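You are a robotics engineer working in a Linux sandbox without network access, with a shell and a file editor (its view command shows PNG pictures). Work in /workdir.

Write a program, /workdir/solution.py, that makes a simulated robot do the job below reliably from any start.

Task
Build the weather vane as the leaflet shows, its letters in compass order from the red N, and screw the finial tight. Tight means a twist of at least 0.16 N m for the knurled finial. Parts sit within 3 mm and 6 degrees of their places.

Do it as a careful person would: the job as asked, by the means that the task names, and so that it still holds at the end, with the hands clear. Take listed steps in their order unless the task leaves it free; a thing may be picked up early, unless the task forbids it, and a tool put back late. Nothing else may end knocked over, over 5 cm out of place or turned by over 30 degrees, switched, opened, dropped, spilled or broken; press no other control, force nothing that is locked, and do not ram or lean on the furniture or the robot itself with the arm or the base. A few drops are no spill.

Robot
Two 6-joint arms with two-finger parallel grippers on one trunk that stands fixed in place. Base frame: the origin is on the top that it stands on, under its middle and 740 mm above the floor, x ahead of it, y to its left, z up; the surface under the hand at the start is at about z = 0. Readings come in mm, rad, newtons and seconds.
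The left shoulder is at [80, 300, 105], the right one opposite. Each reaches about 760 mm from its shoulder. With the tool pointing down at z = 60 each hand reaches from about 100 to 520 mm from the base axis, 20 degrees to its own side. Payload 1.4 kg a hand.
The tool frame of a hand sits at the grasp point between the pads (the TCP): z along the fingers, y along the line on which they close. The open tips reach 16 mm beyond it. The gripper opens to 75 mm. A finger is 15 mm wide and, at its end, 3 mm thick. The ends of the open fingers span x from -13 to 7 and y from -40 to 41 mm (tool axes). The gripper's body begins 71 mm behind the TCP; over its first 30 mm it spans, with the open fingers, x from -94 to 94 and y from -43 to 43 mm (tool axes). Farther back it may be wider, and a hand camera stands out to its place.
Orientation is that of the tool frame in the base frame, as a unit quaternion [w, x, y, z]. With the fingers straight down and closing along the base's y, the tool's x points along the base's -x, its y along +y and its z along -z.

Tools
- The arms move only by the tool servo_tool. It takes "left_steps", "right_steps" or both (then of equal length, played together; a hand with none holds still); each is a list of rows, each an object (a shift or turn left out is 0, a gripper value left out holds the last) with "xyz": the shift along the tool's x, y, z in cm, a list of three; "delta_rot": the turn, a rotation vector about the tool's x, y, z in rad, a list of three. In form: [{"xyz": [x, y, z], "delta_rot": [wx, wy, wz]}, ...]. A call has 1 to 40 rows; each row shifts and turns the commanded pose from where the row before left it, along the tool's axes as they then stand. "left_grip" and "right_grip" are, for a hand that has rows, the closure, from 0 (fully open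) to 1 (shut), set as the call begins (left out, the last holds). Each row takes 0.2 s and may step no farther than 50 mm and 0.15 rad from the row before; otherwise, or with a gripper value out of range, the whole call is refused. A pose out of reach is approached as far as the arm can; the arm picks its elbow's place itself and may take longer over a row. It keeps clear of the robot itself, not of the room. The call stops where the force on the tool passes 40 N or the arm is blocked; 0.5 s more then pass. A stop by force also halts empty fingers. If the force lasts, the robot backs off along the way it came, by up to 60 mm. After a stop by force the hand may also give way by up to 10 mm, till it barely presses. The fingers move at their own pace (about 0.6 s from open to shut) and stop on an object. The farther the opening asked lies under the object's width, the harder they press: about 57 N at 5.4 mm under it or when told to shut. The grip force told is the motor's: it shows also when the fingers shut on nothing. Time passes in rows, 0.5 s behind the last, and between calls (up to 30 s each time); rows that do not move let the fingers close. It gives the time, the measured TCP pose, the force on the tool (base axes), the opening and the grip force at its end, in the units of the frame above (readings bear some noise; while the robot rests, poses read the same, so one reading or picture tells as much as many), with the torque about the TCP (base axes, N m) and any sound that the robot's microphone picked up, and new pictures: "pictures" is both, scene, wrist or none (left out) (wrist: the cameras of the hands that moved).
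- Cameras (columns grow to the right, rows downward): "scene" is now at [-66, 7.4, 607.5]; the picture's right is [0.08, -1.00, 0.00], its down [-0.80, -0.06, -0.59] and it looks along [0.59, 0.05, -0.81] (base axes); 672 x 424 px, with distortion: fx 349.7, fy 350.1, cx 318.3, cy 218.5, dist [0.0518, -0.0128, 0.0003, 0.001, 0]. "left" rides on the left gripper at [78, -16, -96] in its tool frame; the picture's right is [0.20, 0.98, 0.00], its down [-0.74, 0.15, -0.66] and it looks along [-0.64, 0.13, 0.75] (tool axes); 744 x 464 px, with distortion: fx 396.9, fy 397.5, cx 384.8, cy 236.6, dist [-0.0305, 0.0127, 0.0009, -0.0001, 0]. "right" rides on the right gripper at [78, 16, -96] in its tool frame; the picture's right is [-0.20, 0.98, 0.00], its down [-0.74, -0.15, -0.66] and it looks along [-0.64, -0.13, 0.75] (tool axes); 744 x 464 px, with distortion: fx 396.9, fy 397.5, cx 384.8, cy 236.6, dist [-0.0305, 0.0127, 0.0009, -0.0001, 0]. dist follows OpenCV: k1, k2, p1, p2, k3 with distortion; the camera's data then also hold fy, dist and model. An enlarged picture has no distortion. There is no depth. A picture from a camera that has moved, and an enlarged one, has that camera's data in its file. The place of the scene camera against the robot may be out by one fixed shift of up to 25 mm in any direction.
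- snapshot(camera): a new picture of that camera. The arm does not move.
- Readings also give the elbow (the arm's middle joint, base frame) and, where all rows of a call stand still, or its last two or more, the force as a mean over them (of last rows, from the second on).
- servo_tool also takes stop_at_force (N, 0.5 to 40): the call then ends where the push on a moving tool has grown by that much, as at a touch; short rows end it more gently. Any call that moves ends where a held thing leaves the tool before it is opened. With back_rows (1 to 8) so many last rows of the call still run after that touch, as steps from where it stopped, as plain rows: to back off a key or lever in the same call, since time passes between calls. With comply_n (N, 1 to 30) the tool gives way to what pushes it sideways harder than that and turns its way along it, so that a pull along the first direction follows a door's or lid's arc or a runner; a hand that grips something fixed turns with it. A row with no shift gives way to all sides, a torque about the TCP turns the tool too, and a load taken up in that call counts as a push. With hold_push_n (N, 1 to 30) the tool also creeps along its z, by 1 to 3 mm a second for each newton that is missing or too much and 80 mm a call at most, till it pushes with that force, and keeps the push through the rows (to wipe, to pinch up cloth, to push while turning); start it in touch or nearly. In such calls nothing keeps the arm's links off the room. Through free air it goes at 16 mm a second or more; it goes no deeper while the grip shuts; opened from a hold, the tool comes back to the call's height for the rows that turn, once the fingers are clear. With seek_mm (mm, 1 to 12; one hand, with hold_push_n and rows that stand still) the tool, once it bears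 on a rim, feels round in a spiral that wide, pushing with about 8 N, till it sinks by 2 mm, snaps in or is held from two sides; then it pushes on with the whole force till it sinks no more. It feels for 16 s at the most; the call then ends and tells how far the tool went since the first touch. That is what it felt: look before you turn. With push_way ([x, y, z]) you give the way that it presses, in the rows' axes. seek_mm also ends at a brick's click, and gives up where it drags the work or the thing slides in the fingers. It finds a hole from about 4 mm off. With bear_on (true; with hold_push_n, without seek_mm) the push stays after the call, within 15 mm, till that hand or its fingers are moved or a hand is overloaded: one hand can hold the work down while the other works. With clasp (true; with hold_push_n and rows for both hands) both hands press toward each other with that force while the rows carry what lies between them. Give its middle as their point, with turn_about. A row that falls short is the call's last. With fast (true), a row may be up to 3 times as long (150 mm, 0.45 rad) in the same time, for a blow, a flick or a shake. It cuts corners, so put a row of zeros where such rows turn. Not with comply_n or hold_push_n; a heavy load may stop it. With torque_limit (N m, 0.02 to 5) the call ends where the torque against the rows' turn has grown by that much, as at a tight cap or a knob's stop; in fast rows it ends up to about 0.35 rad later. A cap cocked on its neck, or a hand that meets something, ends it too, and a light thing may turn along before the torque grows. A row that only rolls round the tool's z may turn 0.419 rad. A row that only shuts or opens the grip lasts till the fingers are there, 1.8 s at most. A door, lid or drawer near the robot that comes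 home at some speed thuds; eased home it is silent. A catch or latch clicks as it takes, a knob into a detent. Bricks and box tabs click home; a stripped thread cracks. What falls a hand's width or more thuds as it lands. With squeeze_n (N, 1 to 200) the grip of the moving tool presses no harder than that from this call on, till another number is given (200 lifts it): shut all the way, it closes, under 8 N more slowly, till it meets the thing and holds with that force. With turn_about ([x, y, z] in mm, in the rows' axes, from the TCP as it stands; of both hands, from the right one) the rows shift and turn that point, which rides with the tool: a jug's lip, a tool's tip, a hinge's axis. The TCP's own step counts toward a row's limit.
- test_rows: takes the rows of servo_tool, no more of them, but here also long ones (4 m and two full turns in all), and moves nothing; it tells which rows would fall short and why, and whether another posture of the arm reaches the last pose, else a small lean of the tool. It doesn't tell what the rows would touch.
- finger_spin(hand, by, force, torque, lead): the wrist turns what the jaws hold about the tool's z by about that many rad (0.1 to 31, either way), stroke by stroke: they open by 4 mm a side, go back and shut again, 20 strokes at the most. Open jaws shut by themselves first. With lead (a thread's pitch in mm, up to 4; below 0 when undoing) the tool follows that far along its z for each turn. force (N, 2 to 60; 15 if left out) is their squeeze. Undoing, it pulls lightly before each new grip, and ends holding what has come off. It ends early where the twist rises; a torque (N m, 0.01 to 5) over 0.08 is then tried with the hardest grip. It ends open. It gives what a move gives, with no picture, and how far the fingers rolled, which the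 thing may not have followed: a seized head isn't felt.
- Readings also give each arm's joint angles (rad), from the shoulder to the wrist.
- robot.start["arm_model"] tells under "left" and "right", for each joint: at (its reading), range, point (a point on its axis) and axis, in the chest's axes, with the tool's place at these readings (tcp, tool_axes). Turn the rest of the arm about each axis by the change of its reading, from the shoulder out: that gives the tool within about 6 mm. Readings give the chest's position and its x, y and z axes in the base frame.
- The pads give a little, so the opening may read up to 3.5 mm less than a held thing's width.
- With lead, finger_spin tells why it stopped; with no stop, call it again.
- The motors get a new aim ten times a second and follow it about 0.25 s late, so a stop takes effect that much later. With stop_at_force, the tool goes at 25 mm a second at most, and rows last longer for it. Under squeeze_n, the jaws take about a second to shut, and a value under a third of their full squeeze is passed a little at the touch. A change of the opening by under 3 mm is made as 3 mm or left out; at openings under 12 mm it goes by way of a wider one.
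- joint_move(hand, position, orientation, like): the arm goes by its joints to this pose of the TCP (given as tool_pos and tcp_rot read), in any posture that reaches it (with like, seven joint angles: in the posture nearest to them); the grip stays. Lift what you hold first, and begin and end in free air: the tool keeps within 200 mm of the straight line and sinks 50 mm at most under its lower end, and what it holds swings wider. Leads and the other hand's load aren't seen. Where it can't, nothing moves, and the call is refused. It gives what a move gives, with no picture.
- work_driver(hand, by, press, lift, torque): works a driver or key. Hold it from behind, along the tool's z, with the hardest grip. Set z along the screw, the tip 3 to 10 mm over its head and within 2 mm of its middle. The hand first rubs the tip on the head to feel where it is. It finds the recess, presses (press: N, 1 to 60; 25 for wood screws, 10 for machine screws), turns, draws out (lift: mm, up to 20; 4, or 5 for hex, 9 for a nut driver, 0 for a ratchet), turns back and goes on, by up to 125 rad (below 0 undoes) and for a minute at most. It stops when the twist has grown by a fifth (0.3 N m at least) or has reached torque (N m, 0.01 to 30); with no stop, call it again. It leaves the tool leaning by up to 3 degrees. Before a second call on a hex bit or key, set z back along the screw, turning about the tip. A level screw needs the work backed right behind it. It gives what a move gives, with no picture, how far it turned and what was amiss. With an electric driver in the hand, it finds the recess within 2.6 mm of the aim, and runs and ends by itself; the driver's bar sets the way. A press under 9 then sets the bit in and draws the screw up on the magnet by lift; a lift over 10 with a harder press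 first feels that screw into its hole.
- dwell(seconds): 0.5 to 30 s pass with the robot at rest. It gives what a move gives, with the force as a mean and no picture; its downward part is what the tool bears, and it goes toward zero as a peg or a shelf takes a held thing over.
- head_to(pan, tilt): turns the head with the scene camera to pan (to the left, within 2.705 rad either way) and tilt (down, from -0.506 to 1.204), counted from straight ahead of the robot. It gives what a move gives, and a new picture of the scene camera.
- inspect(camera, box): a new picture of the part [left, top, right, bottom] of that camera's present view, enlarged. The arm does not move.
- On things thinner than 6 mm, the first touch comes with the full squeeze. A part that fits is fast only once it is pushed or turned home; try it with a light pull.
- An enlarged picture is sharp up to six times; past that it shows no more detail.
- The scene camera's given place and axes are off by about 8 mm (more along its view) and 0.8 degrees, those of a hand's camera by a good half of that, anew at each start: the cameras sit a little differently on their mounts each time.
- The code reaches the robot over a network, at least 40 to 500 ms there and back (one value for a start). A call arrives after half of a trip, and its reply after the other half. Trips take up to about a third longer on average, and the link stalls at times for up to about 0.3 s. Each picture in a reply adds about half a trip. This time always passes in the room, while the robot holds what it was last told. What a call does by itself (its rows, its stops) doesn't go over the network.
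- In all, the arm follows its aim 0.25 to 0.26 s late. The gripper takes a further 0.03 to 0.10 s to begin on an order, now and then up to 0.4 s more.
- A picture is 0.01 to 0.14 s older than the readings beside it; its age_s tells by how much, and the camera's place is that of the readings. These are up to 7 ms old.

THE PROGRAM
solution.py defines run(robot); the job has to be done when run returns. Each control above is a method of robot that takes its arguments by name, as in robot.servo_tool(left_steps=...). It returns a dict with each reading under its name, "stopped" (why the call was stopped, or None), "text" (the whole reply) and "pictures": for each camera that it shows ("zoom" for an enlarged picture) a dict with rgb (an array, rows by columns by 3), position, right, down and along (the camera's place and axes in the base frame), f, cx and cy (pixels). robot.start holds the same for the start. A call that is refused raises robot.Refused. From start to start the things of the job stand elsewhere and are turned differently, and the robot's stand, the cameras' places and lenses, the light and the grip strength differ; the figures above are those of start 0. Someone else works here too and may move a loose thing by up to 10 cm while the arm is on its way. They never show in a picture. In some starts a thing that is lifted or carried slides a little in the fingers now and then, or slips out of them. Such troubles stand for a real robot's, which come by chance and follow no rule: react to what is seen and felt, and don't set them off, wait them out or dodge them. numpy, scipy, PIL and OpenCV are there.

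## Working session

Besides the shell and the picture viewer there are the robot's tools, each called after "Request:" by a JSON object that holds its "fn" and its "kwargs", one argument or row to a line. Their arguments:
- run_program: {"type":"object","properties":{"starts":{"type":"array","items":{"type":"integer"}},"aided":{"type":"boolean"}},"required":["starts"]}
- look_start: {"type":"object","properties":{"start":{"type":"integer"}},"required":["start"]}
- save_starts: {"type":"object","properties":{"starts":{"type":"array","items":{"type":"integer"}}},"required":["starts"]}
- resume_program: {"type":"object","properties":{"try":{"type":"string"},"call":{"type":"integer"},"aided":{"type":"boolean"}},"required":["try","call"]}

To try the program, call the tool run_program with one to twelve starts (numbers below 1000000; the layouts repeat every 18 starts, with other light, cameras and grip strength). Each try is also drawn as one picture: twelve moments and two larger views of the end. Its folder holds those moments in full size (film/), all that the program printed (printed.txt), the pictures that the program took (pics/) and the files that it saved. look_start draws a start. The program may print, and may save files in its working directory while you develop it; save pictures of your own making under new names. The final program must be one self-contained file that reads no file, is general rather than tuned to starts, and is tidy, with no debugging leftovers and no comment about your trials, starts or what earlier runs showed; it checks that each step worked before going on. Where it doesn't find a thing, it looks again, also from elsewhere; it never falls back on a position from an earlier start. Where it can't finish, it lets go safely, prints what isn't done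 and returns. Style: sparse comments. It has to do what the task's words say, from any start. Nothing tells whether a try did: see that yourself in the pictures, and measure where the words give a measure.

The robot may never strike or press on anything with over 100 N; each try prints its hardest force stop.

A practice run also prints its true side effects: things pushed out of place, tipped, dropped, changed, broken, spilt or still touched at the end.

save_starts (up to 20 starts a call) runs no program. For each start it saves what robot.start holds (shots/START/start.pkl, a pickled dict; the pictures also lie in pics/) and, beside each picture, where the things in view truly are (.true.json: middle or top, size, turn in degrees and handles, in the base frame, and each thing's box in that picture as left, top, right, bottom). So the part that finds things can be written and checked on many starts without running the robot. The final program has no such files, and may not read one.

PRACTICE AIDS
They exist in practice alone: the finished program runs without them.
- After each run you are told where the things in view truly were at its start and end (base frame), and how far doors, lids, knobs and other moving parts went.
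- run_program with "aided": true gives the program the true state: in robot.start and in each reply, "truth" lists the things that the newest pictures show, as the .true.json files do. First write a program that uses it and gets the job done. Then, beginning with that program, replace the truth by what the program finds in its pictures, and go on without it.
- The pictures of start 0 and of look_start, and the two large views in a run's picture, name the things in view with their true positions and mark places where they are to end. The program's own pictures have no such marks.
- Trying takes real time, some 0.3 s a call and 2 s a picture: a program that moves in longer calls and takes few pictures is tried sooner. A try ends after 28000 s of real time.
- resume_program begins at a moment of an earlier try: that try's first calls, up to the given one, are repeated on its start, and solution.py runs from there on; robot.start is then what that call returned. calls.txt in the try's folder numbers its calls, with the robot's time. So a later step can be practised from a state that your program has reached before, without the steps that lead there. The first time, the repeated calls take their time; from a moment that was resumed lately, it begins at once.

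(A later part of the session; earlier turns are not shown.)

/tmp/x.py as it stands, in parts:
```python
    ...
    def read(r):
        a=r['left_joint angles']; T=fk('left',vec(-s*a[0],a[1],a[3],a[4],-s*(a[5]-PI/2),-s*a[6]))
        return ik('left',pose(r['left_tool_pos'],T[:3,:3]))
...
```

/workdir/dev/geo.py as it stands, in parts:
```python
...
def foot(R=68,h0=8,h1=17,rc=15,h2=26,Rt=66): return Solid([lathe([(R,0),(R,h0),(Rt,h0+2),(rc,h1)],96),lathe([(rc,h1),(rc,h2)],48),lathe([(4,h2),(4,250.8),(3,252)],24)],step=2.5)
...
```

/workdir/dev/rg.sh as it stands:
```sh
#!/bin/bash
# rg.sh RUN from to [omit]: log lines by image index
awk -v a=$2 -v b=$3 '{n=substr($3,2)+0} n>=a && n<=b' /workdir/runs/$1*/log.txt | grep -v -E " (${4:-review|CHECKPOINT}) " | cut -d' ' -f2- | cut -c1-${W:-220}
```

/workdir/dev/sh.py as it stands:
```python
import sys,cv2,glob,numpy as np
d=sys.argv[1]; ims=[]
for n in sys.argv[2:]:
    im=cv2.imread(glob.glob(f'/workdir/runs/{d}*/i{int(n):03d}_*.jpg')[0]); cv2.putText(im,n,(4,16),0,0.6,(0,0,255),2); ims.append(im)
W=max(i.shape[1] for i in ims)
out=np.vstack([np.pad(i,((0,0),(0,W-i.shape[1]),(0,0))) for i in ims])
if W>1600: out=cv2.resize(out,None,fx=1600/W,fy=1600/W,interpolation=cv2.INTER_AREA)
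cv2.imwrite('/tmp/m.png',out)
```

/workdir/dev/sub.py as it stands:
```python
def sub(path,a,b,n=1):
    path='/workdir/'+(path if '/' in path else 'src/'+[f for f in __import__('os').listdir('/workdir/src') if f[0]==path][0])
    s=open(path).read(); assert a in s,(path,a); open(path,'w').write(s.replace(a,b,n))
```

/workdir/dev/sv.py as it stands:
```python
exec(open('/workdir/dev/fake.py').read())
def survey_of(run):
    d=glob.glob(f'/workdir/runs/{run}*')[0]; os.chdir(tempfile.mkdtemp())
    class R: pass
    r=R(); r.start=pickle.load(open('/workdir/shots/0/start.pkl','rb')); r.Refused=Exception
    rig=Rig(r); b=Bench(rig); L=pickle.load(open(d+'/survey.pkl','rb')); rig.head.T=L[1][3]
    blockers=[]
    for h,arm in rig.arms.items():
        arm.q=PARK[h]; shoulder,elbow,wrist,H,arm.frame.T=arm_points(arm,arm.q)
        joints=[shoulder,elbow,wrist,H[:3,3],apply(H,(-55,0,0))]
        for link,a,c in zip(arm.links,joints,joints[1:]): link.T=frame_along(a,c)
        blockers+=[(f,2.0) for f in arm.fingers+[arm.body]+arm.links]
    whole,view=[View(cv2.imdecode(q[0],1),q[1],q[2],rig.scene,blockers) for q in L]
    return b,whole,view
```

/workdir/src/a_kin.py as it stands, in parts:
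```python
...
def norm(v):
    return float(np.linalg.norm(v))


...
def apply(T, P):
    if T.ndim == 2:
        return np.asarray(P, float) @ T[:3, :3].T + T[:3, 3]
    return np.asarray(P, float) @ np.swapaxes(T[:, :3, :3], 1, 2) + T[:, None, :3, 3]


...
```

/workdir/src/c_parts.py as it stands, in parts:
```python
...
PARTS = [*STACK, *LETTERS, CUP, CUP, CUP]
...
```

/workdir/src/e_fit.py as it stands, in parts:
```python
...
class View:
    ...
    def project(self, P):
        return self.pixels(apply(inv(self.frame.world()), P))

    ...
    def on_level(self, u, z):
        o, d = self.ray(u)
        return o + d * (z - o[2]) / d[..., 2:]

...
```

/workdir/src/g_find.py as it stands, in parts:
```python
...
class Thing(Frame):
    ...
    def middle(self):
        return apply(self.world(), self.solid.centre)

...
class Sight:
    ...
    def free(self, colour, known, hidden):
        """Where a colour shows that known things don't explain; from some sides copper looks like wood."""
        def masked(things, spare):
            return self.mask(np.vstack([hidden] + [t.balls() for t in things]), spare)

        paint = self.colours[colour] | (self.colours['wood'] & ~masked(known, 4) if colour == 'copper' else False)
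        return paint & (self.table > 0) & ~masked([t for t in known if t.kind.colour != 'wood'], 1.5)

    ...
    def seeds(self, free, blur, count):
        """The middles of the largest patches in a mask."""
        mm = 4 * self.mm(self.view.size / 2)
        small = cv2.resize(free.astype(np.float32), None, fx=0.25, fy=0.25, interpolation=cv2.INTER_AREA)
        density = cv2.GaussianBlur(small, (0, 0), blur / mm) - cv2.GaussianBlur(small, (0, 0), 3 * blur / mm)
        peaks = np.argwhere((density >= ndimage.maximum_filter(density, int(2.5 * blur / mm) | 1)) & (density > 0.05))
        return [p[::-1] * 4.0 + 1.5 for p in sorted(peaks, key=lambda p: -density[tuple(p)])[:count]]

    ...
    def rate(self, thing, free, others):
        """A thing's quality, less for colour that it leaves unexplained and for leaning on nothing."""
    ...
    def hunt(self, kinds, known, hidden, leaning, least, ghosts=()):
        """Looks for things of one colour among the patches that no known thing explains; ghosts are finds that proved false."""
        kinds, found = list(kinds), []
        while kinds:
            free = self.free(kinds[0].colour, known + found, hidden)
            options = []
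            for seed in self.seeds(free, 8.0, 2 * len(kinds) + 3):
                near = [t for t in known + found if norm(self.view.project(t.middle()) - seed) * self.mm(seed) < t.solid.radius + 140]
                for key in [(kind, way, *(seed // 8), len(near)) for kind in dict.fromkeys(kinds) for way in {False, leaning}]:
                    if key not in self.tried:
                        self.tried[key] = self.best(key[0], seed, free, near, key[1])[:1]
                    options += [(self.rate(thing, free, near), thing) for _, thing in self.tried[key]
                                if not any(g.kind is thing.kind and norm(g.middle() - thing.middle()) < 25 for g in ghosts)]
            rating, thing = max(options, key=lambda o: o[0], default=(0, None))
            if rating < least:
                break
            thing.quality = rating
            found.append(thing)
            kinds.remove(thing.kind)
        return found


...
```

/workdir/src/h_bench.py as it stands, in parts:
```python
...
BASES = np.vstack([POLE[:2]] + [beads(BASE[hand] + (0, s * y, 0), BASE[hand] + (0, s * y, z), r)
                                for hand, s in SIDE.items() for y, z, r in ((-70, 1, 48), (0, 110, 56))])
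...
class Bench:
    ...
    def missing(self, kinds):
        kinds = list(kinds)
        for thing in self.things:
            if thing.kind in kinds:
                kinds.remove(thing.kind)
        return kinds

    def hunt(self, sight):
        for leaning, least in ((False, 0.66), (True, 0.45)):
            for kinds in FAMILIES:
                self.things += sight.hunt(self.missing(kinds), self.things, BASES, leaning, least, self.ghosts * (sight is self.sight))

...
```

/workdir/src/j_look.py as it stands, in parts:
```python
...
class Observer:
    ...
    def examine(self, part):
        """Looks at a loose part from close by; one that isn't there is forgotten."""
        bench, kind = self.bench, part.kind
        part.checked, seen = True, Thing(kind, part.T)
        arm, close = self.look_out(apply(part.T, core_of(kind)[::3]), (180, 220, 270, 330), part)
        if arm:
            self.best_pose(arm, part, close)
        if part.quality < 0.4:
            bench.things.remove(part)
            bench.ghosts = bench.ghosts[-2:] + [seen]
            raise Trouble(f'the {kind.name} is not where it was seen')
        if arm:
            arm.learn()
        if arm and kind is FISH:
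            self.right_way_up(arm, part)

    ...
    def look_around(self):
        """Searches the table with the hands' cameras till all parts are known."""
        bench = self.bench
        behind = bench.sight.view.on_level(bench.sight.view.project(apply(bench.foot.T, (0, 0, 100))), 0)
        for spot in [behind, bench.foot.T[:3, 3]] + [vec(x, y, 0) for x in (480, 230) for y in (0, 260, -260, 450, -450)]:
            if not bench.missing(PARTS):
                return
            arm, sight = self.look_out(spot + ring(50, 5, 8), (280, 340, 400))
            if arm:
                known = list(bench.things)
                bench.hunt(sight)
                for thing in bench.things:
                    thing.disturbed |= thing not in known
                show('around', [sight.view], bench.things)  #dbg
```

View /tmp/m.png

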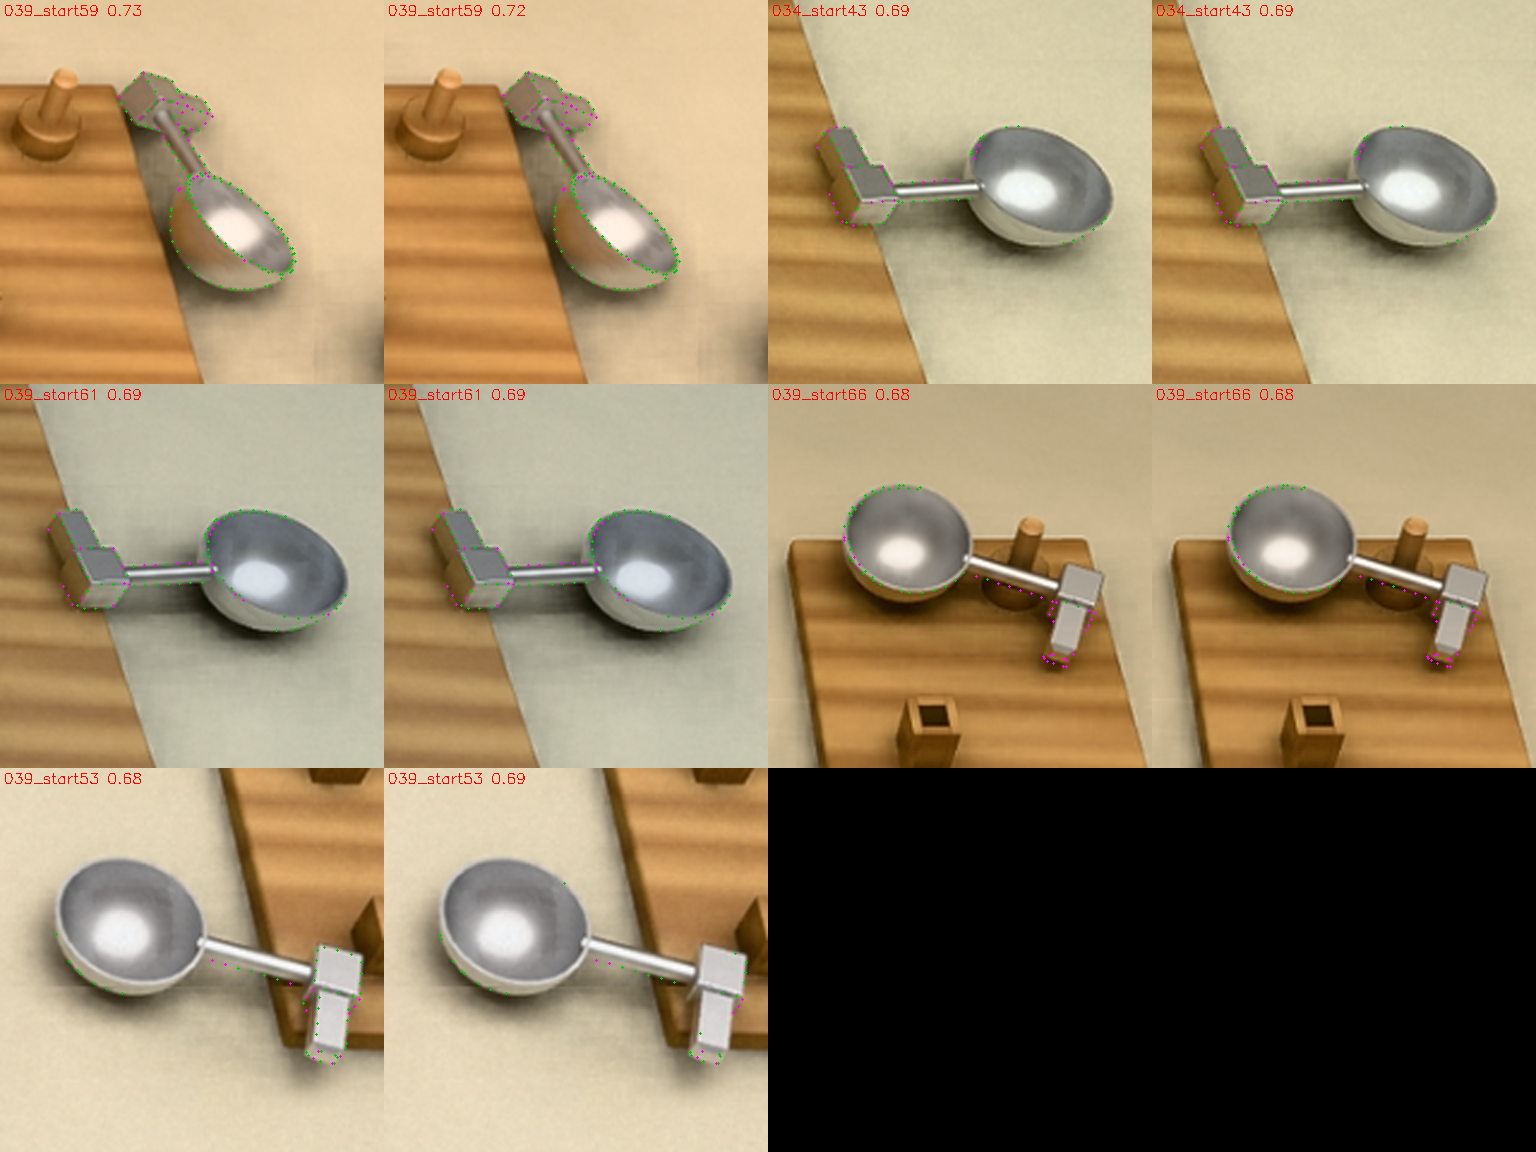

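```bash
cd /workdir && cat > /tmp/e.py <<'EOF'
exec(open('/workdir/dev/sub.py').read())
sub('g', """                    options += [(self.rate(thing, free, near), thing) for _, thing in self.tried[key]
                                if not any(g.kind is thing.kind and norm(g.middle() - thing.middle()) < 25 for g in ghosts)]
""", """                    for _, thing in self.tried[key]:
                        doubts = sum(g.kind is thing.kind and norm(g.middle() - thing.middle()) < 35 for g in ghosts)
                        options.append((self.rate(thing, free, near) - 0.1 * doubts, thing))
""")
sub('h', "self.ghosts * (sight is self.sight))", "self.ghosts)")
sub('j', "bench.ghosts = bench.ghosts[-2:] + [seen]", "bench.ghosts = bench.ghosts[-9:] + [seen]")
sub('j', """        behind = bench.sight.view.on_level(bench.sight.view.project(apply(bench.foot.T, (0, 0, 100))), 0)
        for spot in [behind, bench.foot.T[:3, 3]] + [""", """        scene = bench.sight
        pixels = [scene.view.project(apply(bench.foot.T, (0, 0, z))) for z in (100, 0)]
        for colour in dict.fromkeys(kind.colour for kind in bench.missing(PARTS)):
            pixels += scene.seeds(scene.free(colour, bench.things, BASES), 8.0, 1)
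        for spot in [scene.view.on_level(u, 0) for u in pixels] + [""")
EOF
python3 /tmp/e.py; (python3 dev/sv_all.py new 0 2 > /tmp/a0.txt 2>&1 & python3 dev/sv_all.py new 1 2 > /tmp/a1.txt 2>&1; wait); cat /tmp/a0.txt /tmp/a1.txt | sed 's/np.float64//g' | sort
```

```text
Still running in the background as job /tmp/bash_jobs.1000/25d8c8abea9a (pid 14206).
```

```bash
cd /workdir && cat /tmp/a0.txt /tmp/a1.txt | sed 's/np.float64//g' | sort; W=170 dev/rg.sh 039_start53 75 120 'measure|review' | cut -c1-170
```

```text
033_start47 17s MISSING [] LOW [] EXTRA [('wind ', (0.47), [698.0, 137.0, 17.0])]
033_start48 18s MISSING [] LOW [] EXTRA [('wind ', (0.44), [306.0, -39.0, 13.0])]
033_start49 21s MISSING [] LOW [] EXTRA []
033_start50 27s MISSING [] LOW [] EXTRA [('wind ', (0.36), [202.0, -366.0, 10.0]), ('three', (0.43), [377.0, 528.0, 24.0]), ('four-', (0.4), [253.0, 527.0, 26.0])]
033_start51 46s MISSING [] LOW [] EXTRA [('wind ', (0.36), [318.0, -127.0, 30.0])]
033_start52 26s MISSING [] LOW [] EXTRA [('wind ', (0.49), [284.0, -178.0, 10.0]), ('three', (0.36), [178.0, 357.0, 33.0]), ('fish ', (0.33), [187.0, -521.0, 18.0]), ('four-', (0.36), [631.0, -472.0, 30.0])]
034_start36 42s MISSING [] LOW [] EXTRA [('wind ', (0.42), [306.0, -296.0, 30.0]), ('three', (0.42), [554.0, 72.0, 29.0])]
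034_start43 23s MISSING [] LOW [] EXTRA [('wind ', (0.42), [373.0, -412.0, 29.0]), ('three', (0.44), [216.0, -428.0, 26.0])]
034_start55 19s MISSING [] LOW [] EXTRA [('wind ', (0.49), [363.0, 148.0, 9.0]), ('three', (0.38), [365.0, 132.0, 27.0])]
034_start65 19s MISSING [] LOW [] EXTRA [('wind ', (0.5), [637.0, 140.0, 24.0]), ('three', (0.37), [219.0, 170.0, 27.0])]
034_start69 38s MISSING [] LOW [('three', 0.56, [615.0, -283.0, 11.0])] EXTRA [('wind ', (0.32), [317.0, -122.0, 34.0]), ('three', (0.37), [311.0, -127.0, 27.0])]
034_start70 29s MISSING [] LOW [] EXTRA [('wind ', (0.45), [190.0, -467.0, 30.0]), ('three', (0.4), [316.0, 136.0, 29.0]), ('fish ', (0.33), [200.0, -519.0, 22.0]), ('four-', (0.41), [216.0, -461.0, 30.0])]
037_start38 30s MISSING [] LOW [] EXTRA [('wind ', (0.43), [483.0, -281.0, 33.0]), ('three', (0.33), [199.0, -337.0, 33.0])]
037_start40 28s MISSING [] LOW [] EXTRA [('wind ', (0.33), [250.0, -384.0, 35.0]), ('three', (0.5), [552.0, -291.0, 26.0])]
037_start41 34s MISSING [] LOW [] EXTRA [('wind ', (0.32), [68.0, 120.0, 21.0])]
037_start57 21s MISSING ['finial'] LOW [] EXTRA [('wind ', (0.37), [205.0, -240.0, 12.0]), ('three', (0.5), [345.0, 164.0, 31.0])]
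037_start60 37s MISSING ['long sleeve'] LOW [] EXTRA [('wind ', (0.49), [341.0, -204.0, 11.0]), ('four-', (0.42), [322.0, 524.0, 28.0])]
037_start63 43s MISSING [] LOW [] EXTRA [('wind ', (0.48), [522.0, -350.0, 22.0]), ('three', (0.48), [490.0, -362.0, 29.0])]
038_start56 30s MISSING [] LOW [] EXTRA [('wind ', (0.46), [480.0, -279.0, 34.0]), ('three', (0.33), [466.0, -281.0, 36.0])]
038_start58 20s MISSING [] LOW [] EXTRA [('wind ', (0.41), [256.0, -422.0, 8.0]), ('three', (0.36), [548.0, -292.0, 28.0])]
038_start62 23s MISSING [] LOW [] EXTRA []
038_start64 28s MISSING [] LOW [] EXTRA [('wind ', (0.36), [306.0, -43.0, 23.0]), ('three', (0.52), [300.0, -43.0, 32.0])]
038_start67 30s MISSING [] LOW [] EXTRA [('wind ', (0.34), [188.0, -233.0, 20.0]), ('three', (0.51), [119.0, 35.0, 29.0])]
038_start83 22s MISSING [] LOW [] EXTRA [('wind ', (0.54), [624.0, 159.0, 28.0]), ('three', (0.47), [548.0, -182.0, 26.0])]
039_start53 45s MISSING ['finial'] LOW [('four-', 0.52, [503.0, 27.0, 11.0]), ('three', 0.56, [607.0, -324.0, 12.0])] EXTRA [('wind ', (0.49), [641.0, 72.0, 21.0]), ('three', (0.58), [650.0, 77.0, 26.0]), ('four-', (0.45), [604.0, -286.0, 28.0])]
039_start54 41s MISSING [] LOW [] EXTRA [('wind ', (0.53), [631.0, 212.0, 25.0]), ('three', (0.42), [669.0, 207.0, 32.0])]
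039_start59 26s MISSING [] LOW [('wind ', 0.58, [465.0, -127.0, 8.0])] EXTRA [('wind ', (0.36), [328.0, -353.0, 24.0]), ('three', (0.31), [326.0, -363.0, 22.0])]
039_start61 22s MISSING [] LOW [] EXTRA [('wind ', (0.55), [629.0, 59.0, 19.0]), ('three', (0.45), [213.0, -433.0, 27.0])]
039_start66 22s MISSING [] LOW [] EXTRA [('wind ', (0.6), [653.0, 214.0, 25.0]), ('three', (0.38), [662.0, 212.0, 26.0])]
039_start85 25s MISSING [] LOW [] EXTRA [('wind ', (0.35), [324.0, -329.0, 23.0]), ('three', (0.54), [117.0, 26.0, 33.0])]
c188 i75 plant (0.66 0.65) 644.9 [-0.36 0.85]
c190 i84 off [5.9 -0.75 12.9] [0.12 -2.1 0.15]
c193 i87 off [1.12 -1.04 3.82] [-0.53 -0.19 -0.17]
c196 i90 off [0.53 3.17 3.51] [-1 0.48 -0.07]
c199 i93 off [-0.02 -0.94 3.64] [-0.04 -0.05 -0.13]
c202 i96 off [-0.89 -0.15 -2.8] [0.15 0.72 -0.22]
c205 i99 off [-0.85 0.42 -3.28] [0.31 0.64 0.18]
c208 i100 off [-0.73 0.33 -3.59] [1.05 1.62 0.34]
c208 i100 STALL 168.4 159.7
c211 i103 off [-0.47 0.37 -13.5] [-0.07 -0.96 -0.31]
c214 i104 off [-0.64 0.26 -13.7] [0.97 2.23 0.4]
c214 i104 STALL 158.3 145.3
c217 i107 off [-0.19 -0.06 -13.4] [0.66 0.08 -0.25]
c217 i107 STALL 158.6 152.3
c220 i110 off [-0.01 -0.27 -13.3] [0.3 0.45 0.09]
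c220 i110 STALL 158.7 152.6
c223 i113 off [-0.32 -0.08 -13.7] [0.16 1.62 0.44]
c223 i113 TROUBLE the four-way hub binds on its way down
c238 i114 CHECKPOINT 238
c238 i114 DELIVER slide 7.29 53.3
c238 i114 post left 8 2.75
c240 i114 locate left 0.69 1 1 [5.46 1.16]
c244 i118 locate right 0.6 6 6 [7.78 0.82]
c246 i119 plant (0.66 0.66) 641.4 [-1.55 -0.02]
```

```bash
cd /workdir && W=190 dev/rg.sh 039_start85 160 225 'measure|review' | cut -c1-190
```

```text
c461 i160 locate left 0.7 9 6 [1.47 0.36]
c465 i162 back (5.52 5.43 3.96 2.85 3.66 3.61 1.93)
c468 i163 CHECKPOINT 468
c468 i163 CHECKPOINT 468
c468 i163 PLAN east letter left peg 13.4 6 0 -105
c470 i163 locate left 0.61 11 7 [1.91 0.24]
c472 i164 locate left 0.6 11 8 [2.33 0.28]
c474 i165 turn four-way hub -1.24 614 -96.6
c477 i170 pick miss [0.65 0.12 -1.14]
c480 i170 back (4.55 4.2 4.03 3.05 3.57 3.11 3.02)
c482 i170 locate left 0.66 12 8 [1.95 0.39]
c484 i171 turn four-way hub 3.35 619 -51.4
c484 i172 swept -70 [0.06 -0.05 -64.8] 0.72
c484 i172 CHECKPOINT 484
c484 i172 PLAN east letter left peg 11.6 6 0 -60
c488 i172 locate right 0.45 9 3 [1.62 0.29]
c489 i173 RESYNC right [19.5 41 16.6 -87.9 -21.7 8.54] [0.78 -0.07 1.94 0.55 -0.43 -0.54]
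c491 i173 locate right 0.41 9 2 [2.11 0.5]
c493 i174 turn four-way hub -8.11 552.2 -68.5
c494 i176 STOP False [0.87 -0.02 2.01 0.34 -0.34 -0.4] [0.82 -0.1 1.98 0.51 -0.31 -0.42] (-0.07 0.37 0.33) ()
c495 i176 TROUBLE the right arm did not get where it was sent: it was held back
c495 i176 back (5.24 4.98 3.68 4.37 2.95 3.03 1.95)
c510 i176 turn four-way hub 1.05 489.9 -104.9
c510 i177 CHECKPOINT 510
c512 i177 locate left 0.55 11 5 [5.92 0.35]
c512 i178 examine west letter (0.24 0.61 0.37 0.17 0.69 0.67 0.68 0.12 0.17 0 0.14 0 0.18) [65.8 138.9] [163.2 263.3 7.01] [-0.09 -1 0.01]
c512 i179 CHECKPOINT 512
c512 i179 PLAN east letter left peg 11.8 6 0 -45
c514 i179 locate right 0.51 5 2 [9.91 3.73]
c516 i180 locate right 0.69 6 5 [7.5 2.04]
c518 i181 turn four-way hub -1.24 569.2 -116.5
c521 i184 pick miss [1.06 -0.21 -0.4]
c524 i184 back (2.86 2.42 2.64 1.78 1.85 1.6 2.07)
c526 i184 locate right 0.56 5 3 [4.64 1.86]
c528 i185 turn four-way hub 3.35 469.9 -88
c528 i186 swept -45 [0.63 -0.61 -42] 0.64
c528 i186 CHECKPOINT 528
c528 i186 PLAN east letter left peg 8.18 6 0 0
c528 i186 post right 10 2.29
c530 i186 locate right 0.55 10 8 [3.06 0.27]
c532 i187 turn four-way hub -1.15 817.4 141.9
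c534 i190 locate left 0.66 3 1 [6.22 1.26]
c542 i194 pick miss [-0.22 0.02 -0.39]
c544 i194 width 4.8 [1 -0 -0.02]
c547 i196 drawn 3 -2.6 0.88 [-0.18 6.24 -1.84]
c552 i197 turn four-way hub -1.24 860.8 -34.2
c552 i197 DELIVER peg 2.18 0
c552 i197 post right 11 1.31
c555 i197 locate left 0.65 9 7 [3.58 0.58]
c557 i198 plant (0.92) 498.1 [-0.05 -0.01]
c560 i198 turn four-way hub 1.15 964.5 103.4
c560 i201 off [0.07 -2.24 11] [-0.3 -0.59 -0.72]
c564 i204 off [0.48 -0.9 7.4] [-0.05 -0.77 -0.23]
c568 i207 off [-0.12 -0.53 4.15] [0.11 0.11 0.11]
c572 i209 off [0.12 0.16 -6.69] [0.16 0.4 0.27]
c576 i210 off [0.1 0.16 -15.3] [0.31 0.28 -0.44]
c580 i211 off [-0.43 -0.08 -17.8] [0.57 -0.37 -0.21]
c581 i211 back (5.8 5.27 4.79 -16.4 4.15 3.07 1.5)
c585 i211 turn four-way hub -1.15 817.2 6.12
c585 i212 seated east letter 0.72 [0.14 0.09 0.06] [-0.08 0.02 -0.2]
c585 i212 CHECKPOINT 585
c585 i212 PLAN west letter right SHOVE 32.5 [-39 0 0] [126.4 244.9 7.01]
c589 i212 locate right 0.52 5 4 [8.58 1.96]
c591 i221 TROUBLE the west letter is not where it was
c607 i221 turn four-way hub -1.24 498.9 -137.7
c607 i222 CHECKPOINT 607
c607 i222 CHECKPOINT 607
c607 i222 PLAN west letter right lay 40.5 6 0 0
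c607 i222 TROUBLE the right arm finds no free way
c620 i222 turn four-way hub 1.05 613.6 -143.8
c620 i223 CHECKPOINT 620
c620 i223 PLAN west letter right SHOVE 27.1 [-0 -47 0] [127.9 182.2 6.33]
c623 i223 locate right 0.5 3 1 [6.76 1.71]
```

```bash
cd /workdir && W=190 dev/rg.sh 039_start85 140 160 'measure|review' | cut -c1-190; python3 dev/sh.py 039_start85 172 173 174 176 177
```

```text
c419 i141 off [0.1 0.55 -6.51] [1.21 -0.37 0.14]
c423 i144 off [-0.29 0.55 -16] [1.03 0.2 3.85]
c427 i147 off [-0.22 0.47 -17.1] [0.72 -0.88 3.74]
c428 i147 back (5.57 5.43 4.05 2.04 3.9 3.26 -0.96)
c432 i147 turn four-way hub 1.15 665.1 30.3
c432 i148 seated south letter 0.66 [-0.17 0.37 0.29] [1.33 0.03 0.24]
c432 i148 CHECKPOINT 432
c432 i148 PLAN west letter left peg 11.5 6 0 0
c432 i148 post right 23 2.73
c434 i148 locate right 0.52 11 6 [3.51 0.23]
c436 i149 turn four-way hub 1.15 787 137.3
c438 i152 locate left 0.65 4 3 [3.85 1.33]
c446 i156 pick miss [-0.06 -0.49 -0.18]
c448 i156 width 5.5 [0.2 0.56 0.8]
c452 i158 drawn 3 -3.91 0.86 [0.94 6.69 -3.46]
c457 i159 turn four-way hub 1.05 863 -44.7
c457 i159 DELIVER lay 8.89 0
c459 i159 locate left 0.67 10 6 [6.76 0.77]
c461 i160 locate left 0.7 9 6 [1.47 0.36]
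```

View /tmp/m.png

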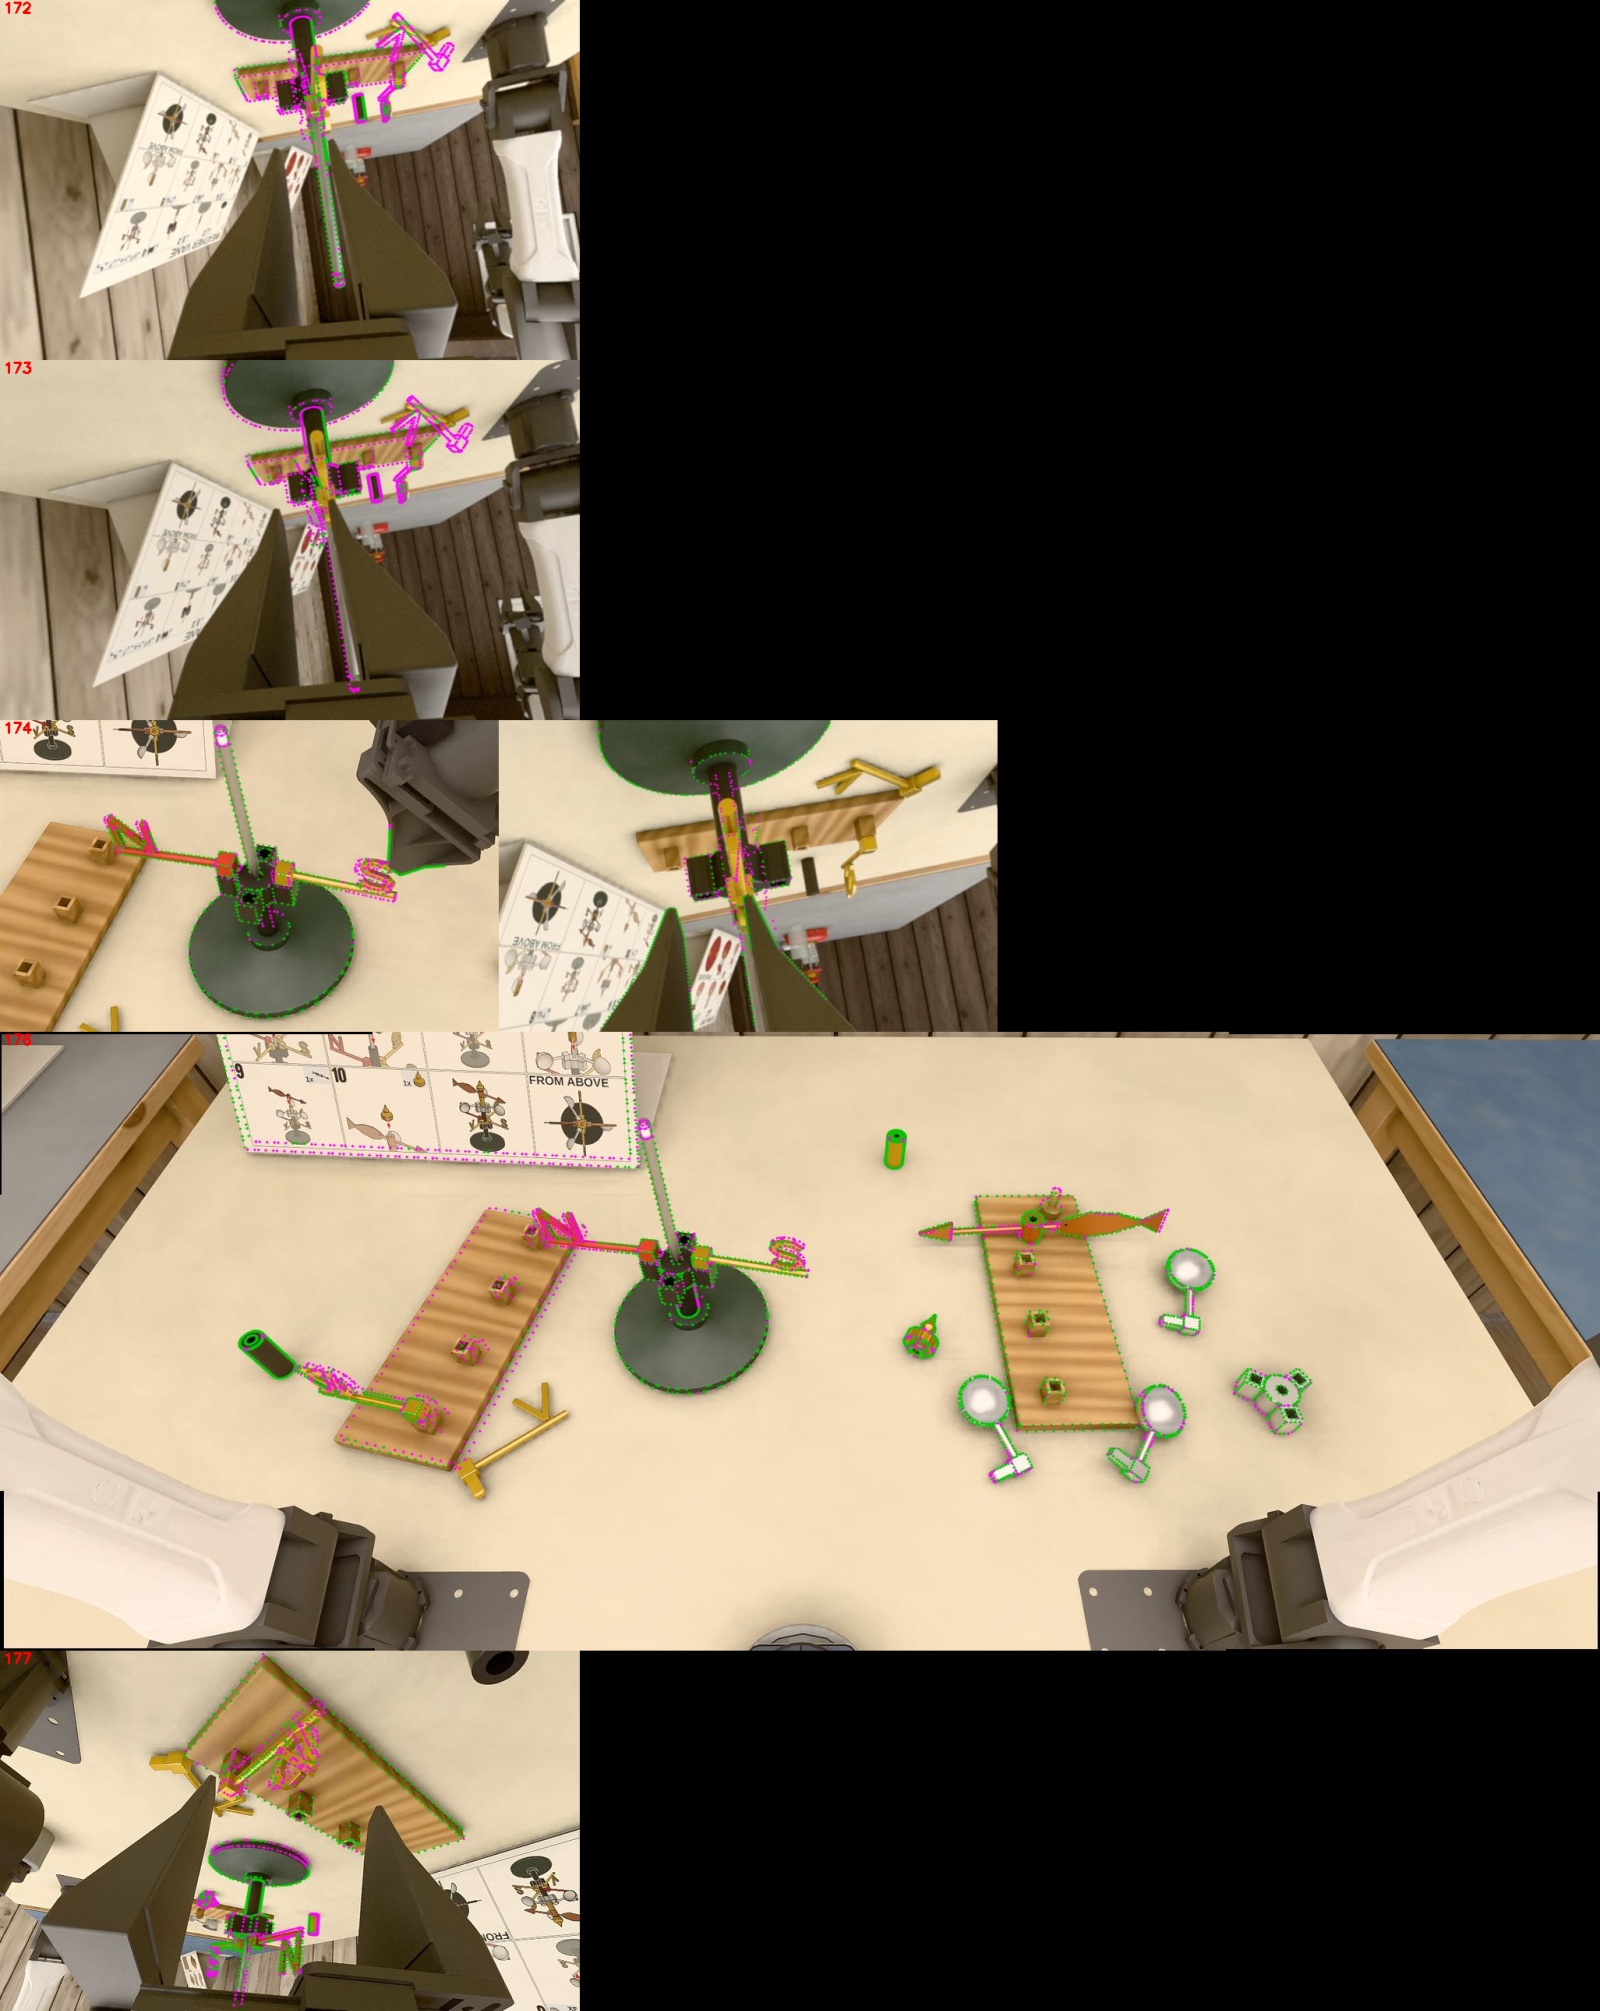

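```bash
cd /workdir && grep -n "plant(" src/*.py | cut -c1-120; W=190 dev/rg.sh 039_start85 425 467 'review' | cut -c1-190
```

```text
src/h_bench.py:135:    def plant(self):
src/k_work.py:192:            self.bench.plant()
src/k_work.py:207:            self.bench.plant()
src/k_work.py:404:        bench.plant()
c1184 i425 measure ((brass  (0.00/0 0.92/150))) ([0.2 -0.48 -0.88 1.26] [-0.02 0.05 0.01 1.84])
c1187 i426 measure ((brass  (1.00/8 0.95/125))) ([0.39 -0.14 1.41 0.52] [-0.28 -0.16 -0.11 0.8])
c1190 i427 measure ((brass  (1.00/11 0.93/149))) ([0.69 -0.19 -0.04 0.44] [-0.06 -0.03 0.06 2.85])
c1190 i428 pick miss [-0.64 0.31 1.19]
c1192 i428 width 16.3 [-1.43 0.18 -0.54]
c1195 i428 measure ((brass  (1.00/42 0.95/112))) ([-0.9 0.36 -1.04 0.12] [-0.07 0.08 0.57 2.42])
c1195 i429 DELIVER slide 2.87 0
c1195 i429 post left 0 
c1197 i429 locate right 0 0 0 [0 0]
c1199 i430 plant (0.94) 394.2 [-0.42 -0.18]
c1201 i430 measure ((brass  (0.96/58 0.94/111)) (foot (0.92/113 0.75/89)) (long s (0.00/0 0.00/0))) ([-3.4 5.01 -1.06 0.51] [0.37 0.09 0 0] [-0.22 -0.23 0.31 0.26])
c1201 i431 off [0.58 2.96 0.94] [-0.3 1.96 -0.89]
c1204 i431 measure ((brass  (0.98/49 0.89/111)) (foot (0.89/119 0.92/93)) (long s (0.00/0 0.00/0))) ([-0.05 -0.18 -0.55 0.25] [0.41 0.12 0 0] [-0.21 0.03 0.25 0.15])
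c1204 i432 off [-0.57 -0.18 3.13] [0.33 0.73 -0.57]
c1207 i432 measure ((brass  (0.96/41 0.91/111)) (foot (0.94/111 0.94/78)) (long s (0.00/0 0.00/0))) ([0.35 -0.27 0.26 0.11] [0.1 0.03 0 0] [0.01 0.01 0.03 0.25])
c1207 i433 off [-1.29 -0.24 0.23] [0.63 -0.55 -0.66]
c1210 i433 measure ((brass  (1.00/37 0.88/96)) (foot (0.93/90 0.85/78)) (long s (0.00/0 0.00/0))) ([1.78 -1.8 0.74 0.24] [0.07 0.01 0 0] [0.08 0.02 0.01 0.83])
c1210 i434 off [0.32 0.59 -8.36] [0.19 0.52 0.21]
c1213 i434 measure ((brass  (1.00/25 0.93/96)) (foot (0.97/76 0.91/70)) (long s (0.00/0 0.00/0))) ([-0.32 -0.42 -1.35 0.11] [-0.04 0.01 0 0] [0.16 0.04 -0.11 0.48])
c1213 i435 off [-0.5 0.5 -16.9] [0.4 -0.2 -0.23]
c1216 i435 measure ((brass  (0.00/0 0.91/96)) (foot (0.95/61 0.96/67)) (long s (0.00/0 0.00/0))) ([-0.1 -0.59 0 0.12] [0 0.01 -0 0] [0.23 -0.1 -0.32 0.64])
c1216 i436 off [-0.08 0.41 -25.8] [0.66 -1.34 -0.23]
c1216 i436 STALL 52.2 41.3
c1219 i436 measure ((brass  (1.00/16 0.93/95)) (foot (1.00/58 0.91/71)) (long s (0.99/3 0.00/0))) ([0.45 0 0.78 0.17] [0.01 -0.03 -0 0] [0.07 -0.03 -0.03 0.32])
c1219 i437 off [-0.17 0.11 -29.1] [0.1 0.17 -0.11]
c1222 i437 measure ((brass  (0.00/0 0.86/95)) (foot (0.97/48 0.97/72)) (long s (0.99/3 0.00/0))) ([-0.29 0.09 0 0.03] [-0 0.01 0 0] [0.4 -0.05 -0.68 0.58])
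c1222 i438 off [-0.04 0.22 -31.3] [0.24 -1.25 -0.27]
c1222 i438 STALL 46.7 34.2
c1225 i438 measure ((brass  (0.00/0 0.86/95)) (foot (0.96/50 0.91/67)) (long s (0.99/3 0.00/0))) ([-0.96 0.61 0 0.15] [0.02 0.01 -0 0] [0.17 0.02 -0.16 0.54])
c1225 i439 off [-0.15 0.55 -31.9] [0.22 -0.1 -0.16]
c1225 i439 STALL 46.1 40.7
c1228 i439 measure ((brass  (0.00/0 0.86/96)) (foot (0.99/40 0.95/68)) (long s (0.93/8 0.00/0))) ([0.65 -0.4 -0 0.08] [-0.05 0.06 0 0] [0.04 -0.02 -0.04 0.22])
c1228 i440 off [-0.14 0.36 -36.2] [0.08 -0.59 -0.16]
c1231 i440 measure ((brass  (0.00/0 0.85/96)) (foot (0.95/33 0.93/68)) (long s (0.91/8 0.00/0))) ([0.04 -0.28 0 0.01] [0 -0.02 0 0] [0.31 -0.05 -0.66 0.44])
c1231 i441 off [0.38 0.43 -36.4] [0.37 -2.08 -0.31]
c1231 i441 STALL 41.6 28.1
c1234 i441 measure ((brass  (0.00/0 0.81/97)) (foot (1.00/32 0.97/63)) (long s (0.93/15 0.00/0))) ([-0.52 0.36 0 0.04] [-0.01 0.01 0 0] [0.08 0.01 -0.1 0.27])
c1234 i442 off [-0.08 0.58 -40.5] [0.15 -0.34 -0.17]
c1237 i442 measure ((brass  (0.00/0 0.86/97)) (foot (0.94/8 0.76/85)) (long s (0.95/26 0.00/0))) ([-0.5 0.14 -2.03 0.17] [-0.04 0.13 0 0] [0.02 0.02 -0.03 0.32])
c1237 i443 off [-0.22 0.6 -53] [0.39 -0.64 -0.3]
c1240 i443 measure ((brass  (0.00/0 0.82/75)) (foot (0.99/8 0.24/76)) (long s (0.90/27 0.99/6))) ([1.77 -1.1 0.17 1.7] [-0.32 0.03 -0 0] [-0.09 -0.07 0.07 1.22])
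c1240 i444 measure ((brass  (0.00/0 0.65/61)) (foot (0.98/8 0.72/60)) (long s (0.90/27 0.50/7))) ([6.71 -4.21 0.85 1] [-0.28 0.04 -0 0] [0.21 0.09 -0.38 0.26])
c1240 i445 measure ((brass  (0.00/0 0.67/59)) (foot (0.98/8 0.65/62)) (long s (0.90/27 0.25/5))) ([5.42 -5.53 0.28 0.83] [-0.28 0.04 -0 0] [0.2 0.1 -0.36 0.22])
c1240 i446 off [1.83 -8.05 -73.9] [-0.49 -1.15 -0.29]
c1240 i446 TROUBLE the brass sleeve went down beside its place
c1256 i446 turn four-way hub -1.24 547.3 -162.9
c1256 i446 turn three-way hub -120.4 416.8 -30.3
c1256 i447 CHECKPOINT 1256
c1256 i447 DELIVER slide 5.12 13.2
c1256 i447 post left 2 10.3
c1258 i447 locate left 0.71 3 3 [2.45 0.56]
c1260 i448 measure ((foot (0.73/147 0.88/166)) (long s (0.91/27 0.00/0))) ([1.75 1.17 -1.57 1.39] [0.13 -0 0 0])
c1263 i449 locate right 0 0 0 [0 0]
c1265 i450 plant (0.94) 404.9 [-0.12 -0.08]
c1268 i450 measure ((brass  (0.98/55 0.87/96 0.91/74)) (foot (0.77/134 0.84/77 0.85/100)) (long s (0.00/0 0.00/0 0.00/0))) ([0.7 2.35 -2 1.2] [0.37 0.91 -0.73 0.65] [0.86 0.25 0 0] [-0.03 -0
c1268 i451 off [0.78 0.39 11.5] [-0.2 0.66 -0.82]
c1272 i451 measure ((brass  (0.96/53 0.84/96 0.94/83)) (foot (0.84/120 0.85/91 0.89/106)) (long s (0.00/0 0.00/0 0.00/0))) ([-2 1.21 -0.53 0.24] [-0.06 0.25 -0.57 0.19] [0.08 0.01 0 0] [0.01
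c1272 i452 off [-0.83 -1.08 3.46] [0.1 0.03 -0.35]
c1276 i452 measure ((brass  (0.90/52 0.88/96 0.91/81)) (foot (0.87/128 0.81/90 0.85/104)) (long s (0.00/0 0.00/0 0.00/0))) ([1.74 -1.11 0.35 0.09] [-0.18 0.11 -0.32 0.2] [0.07 0.04 0 0] [0.0
c1276 i453 off [-0.63 -1.01 4.82] [-0.37 -0.17 -0.09]
c1280 i453 measure ((brass  (0.90/53 0.84/95 0.93/81)) (foot (0.88/121 0.82/91 0.89/106)) (long s (0.00/0 0.00/0 0.00/0))) ([-0.03 0.02 0.16 0.01] [-0.04 -0.16 -0.06 0.19] [0.05 0.03 0 0] [0
c1280 i454 off [-0.99 -0.34 3.66] [-0.12 0.38 -0.07]
c1284 i454 measure ((brass  (0.92/53 0.86/96 0.92/81)) (foot (0.87/126 0.83/88 0.90/104)) (long s (0.00/0 0.00/0 0.00/0))) ([-0.01 0.12 -0.12 0.14] [0.05 -0.06 -0.17 0.11] [0.08 -0.02 0 0] [
c1284 i455 off [0.57 0.14 4.63] [0.03 -0.04 -0.35]
c1288 i455 measure ((brass  (1.00/52 0.85/96 0.91/79)) (foot (0.98/90 0.89/75 0.98/107)) (long s (0.00/0 0.00/0 0.00/0))) ([-0.08 -0.54 0.16 0.22] [-0.22 -0.04 0.14 0.18] [-0.03 -0.01 -0 0] 
c1288 i456 off [0.25 0.36 -6.78] [0.08 -0.2 -0.56]
c1292 i456 measure ((brass  (1.00/50 0.89/95 0.96/78)) (foot (0.98/79 0.91/67 0.98/101)) (long s (0.00/0 0.00/0 0.00/0))) ([-0.02 0.12 -0.23 0.21] [-0.19 0.04 -0.12 0.07] [-0.01 0.08 -0 0] [
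c1292 i457 off [0.13 0.36 -14.7] [-0.05 0.08 -0.06]
c1296 i457 measure ((brass  (1.00/45 0.88/96 0.89/87)) (foot (0.94/51 0.85/68 0.88/75)) (long s (0.95/5 0.00/0 0.00/0))) ([-0.21 -0.14 -0.66 0.23] [-0.17 -0.27 -0.32 0.28] [-0.03 -0.05 0 0] 
c1296 i458 off [0.47 -0.03 -34.4] [0.11 -0.31 -0.22]
c1300 i458 measure ((brass  (1.00/43 0.80/96 0.95/83)) (foot (0.65/3 0.68/95 0.83/47)) (long s (0.96/31 0.00/0 0.00/0))) ([-0.02 -0.66 0.24 0.32] [-0.28 -0.46 -0.21 0.2] [-0.17 0.12 -0 0] [-
c1300 i459 off [-0.04 0.29 -65.3] [0.33 -0.29 -0.12]
c1301 i459 back (6 5.6 5.2 4.8 4.4 4 3.6)
c1305 i459 measure ((brass  (0.89/117 0.95/122 0.95/91)) (foot (0.74/91 0.93/30 0.95/65))) ([-1.87 1.12 -0.03 0.62] [-0.01 0.41 0.17 0.1] [-0.38 0.29 -0.29 1.41] [0.31 -0 0 0])
c1305 i460 seated brass sleeve 0.93 [0.18 0.45 -0.29] [0.02 0.02 -1.41]
c1305 i460 CHECKPOINT 1305
c1305 i460 PLAN fish pointer right lay 28.1 6 0 0
c1307 i460 locate right 0.79 4 3 [4.06 1.32]
c1309 i461 measure ((fish p (0.00/0 0.87/196))) ([-0.17 -0.06 0.35 0.3] [2.18 -0.66 -0.8 0.86])
c1312 i462 measure ((fish p (0.00/0 0.83/242))) ([-0.39 -0.4 0.01 0.11] [0.61 0.63 -0.01 0.85])
c1315 i463 measure ((fish p (0.00/0 0.83/256))) ([0.08 -0.03 0.09 0.02] [-0.13 0.05 -0.05 0.23])
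c1315 i464 pick miss [-0.09 -0.03 -0.04]
c1317 i464 width 5.2 [0.39 -0.51 0.2]
c1320 i464 measure ((fish p (0.00/0 0.95/172))) ([0 0 0 0] [-3.08 -0.17 1.46 9.35])
c1320 i465 DELIVER lay 1.77 0
c1321 i465 STOP stopped in row 15 (right hand): the held thing left the tool; the commanded pose is now the measured one [-0.5 0.33 1.78 1.16 -0.58 -0.63] [-0.08 0.06 1.9 0.86 -0.14 -0.77] (
c1322 i465 TROUBLE the right arm did not get where it was sent: stopped in row 15 (right hand): the held thing left the tool; the commanded pose is now the measured one
c1338 i465 turn four-way hub 1.05 574.3 -151.8
c1338 i465 turn three-way hub 120.2 424.3 -36.6
c1338 i466 CHECKPOINT 1338
c1341 i466 locate right 0.64 3 3 [2.45 1.1]
c1341 i467 examine fish pointer (0.88 0.88 0.88 0.21 0.18 0.18 0.17 0.88 0.9 0.88 0.88 0.88 0.88) [30.5 179.3] [378.3 -363.3 7.72] [0.08 -1 0.01]
```

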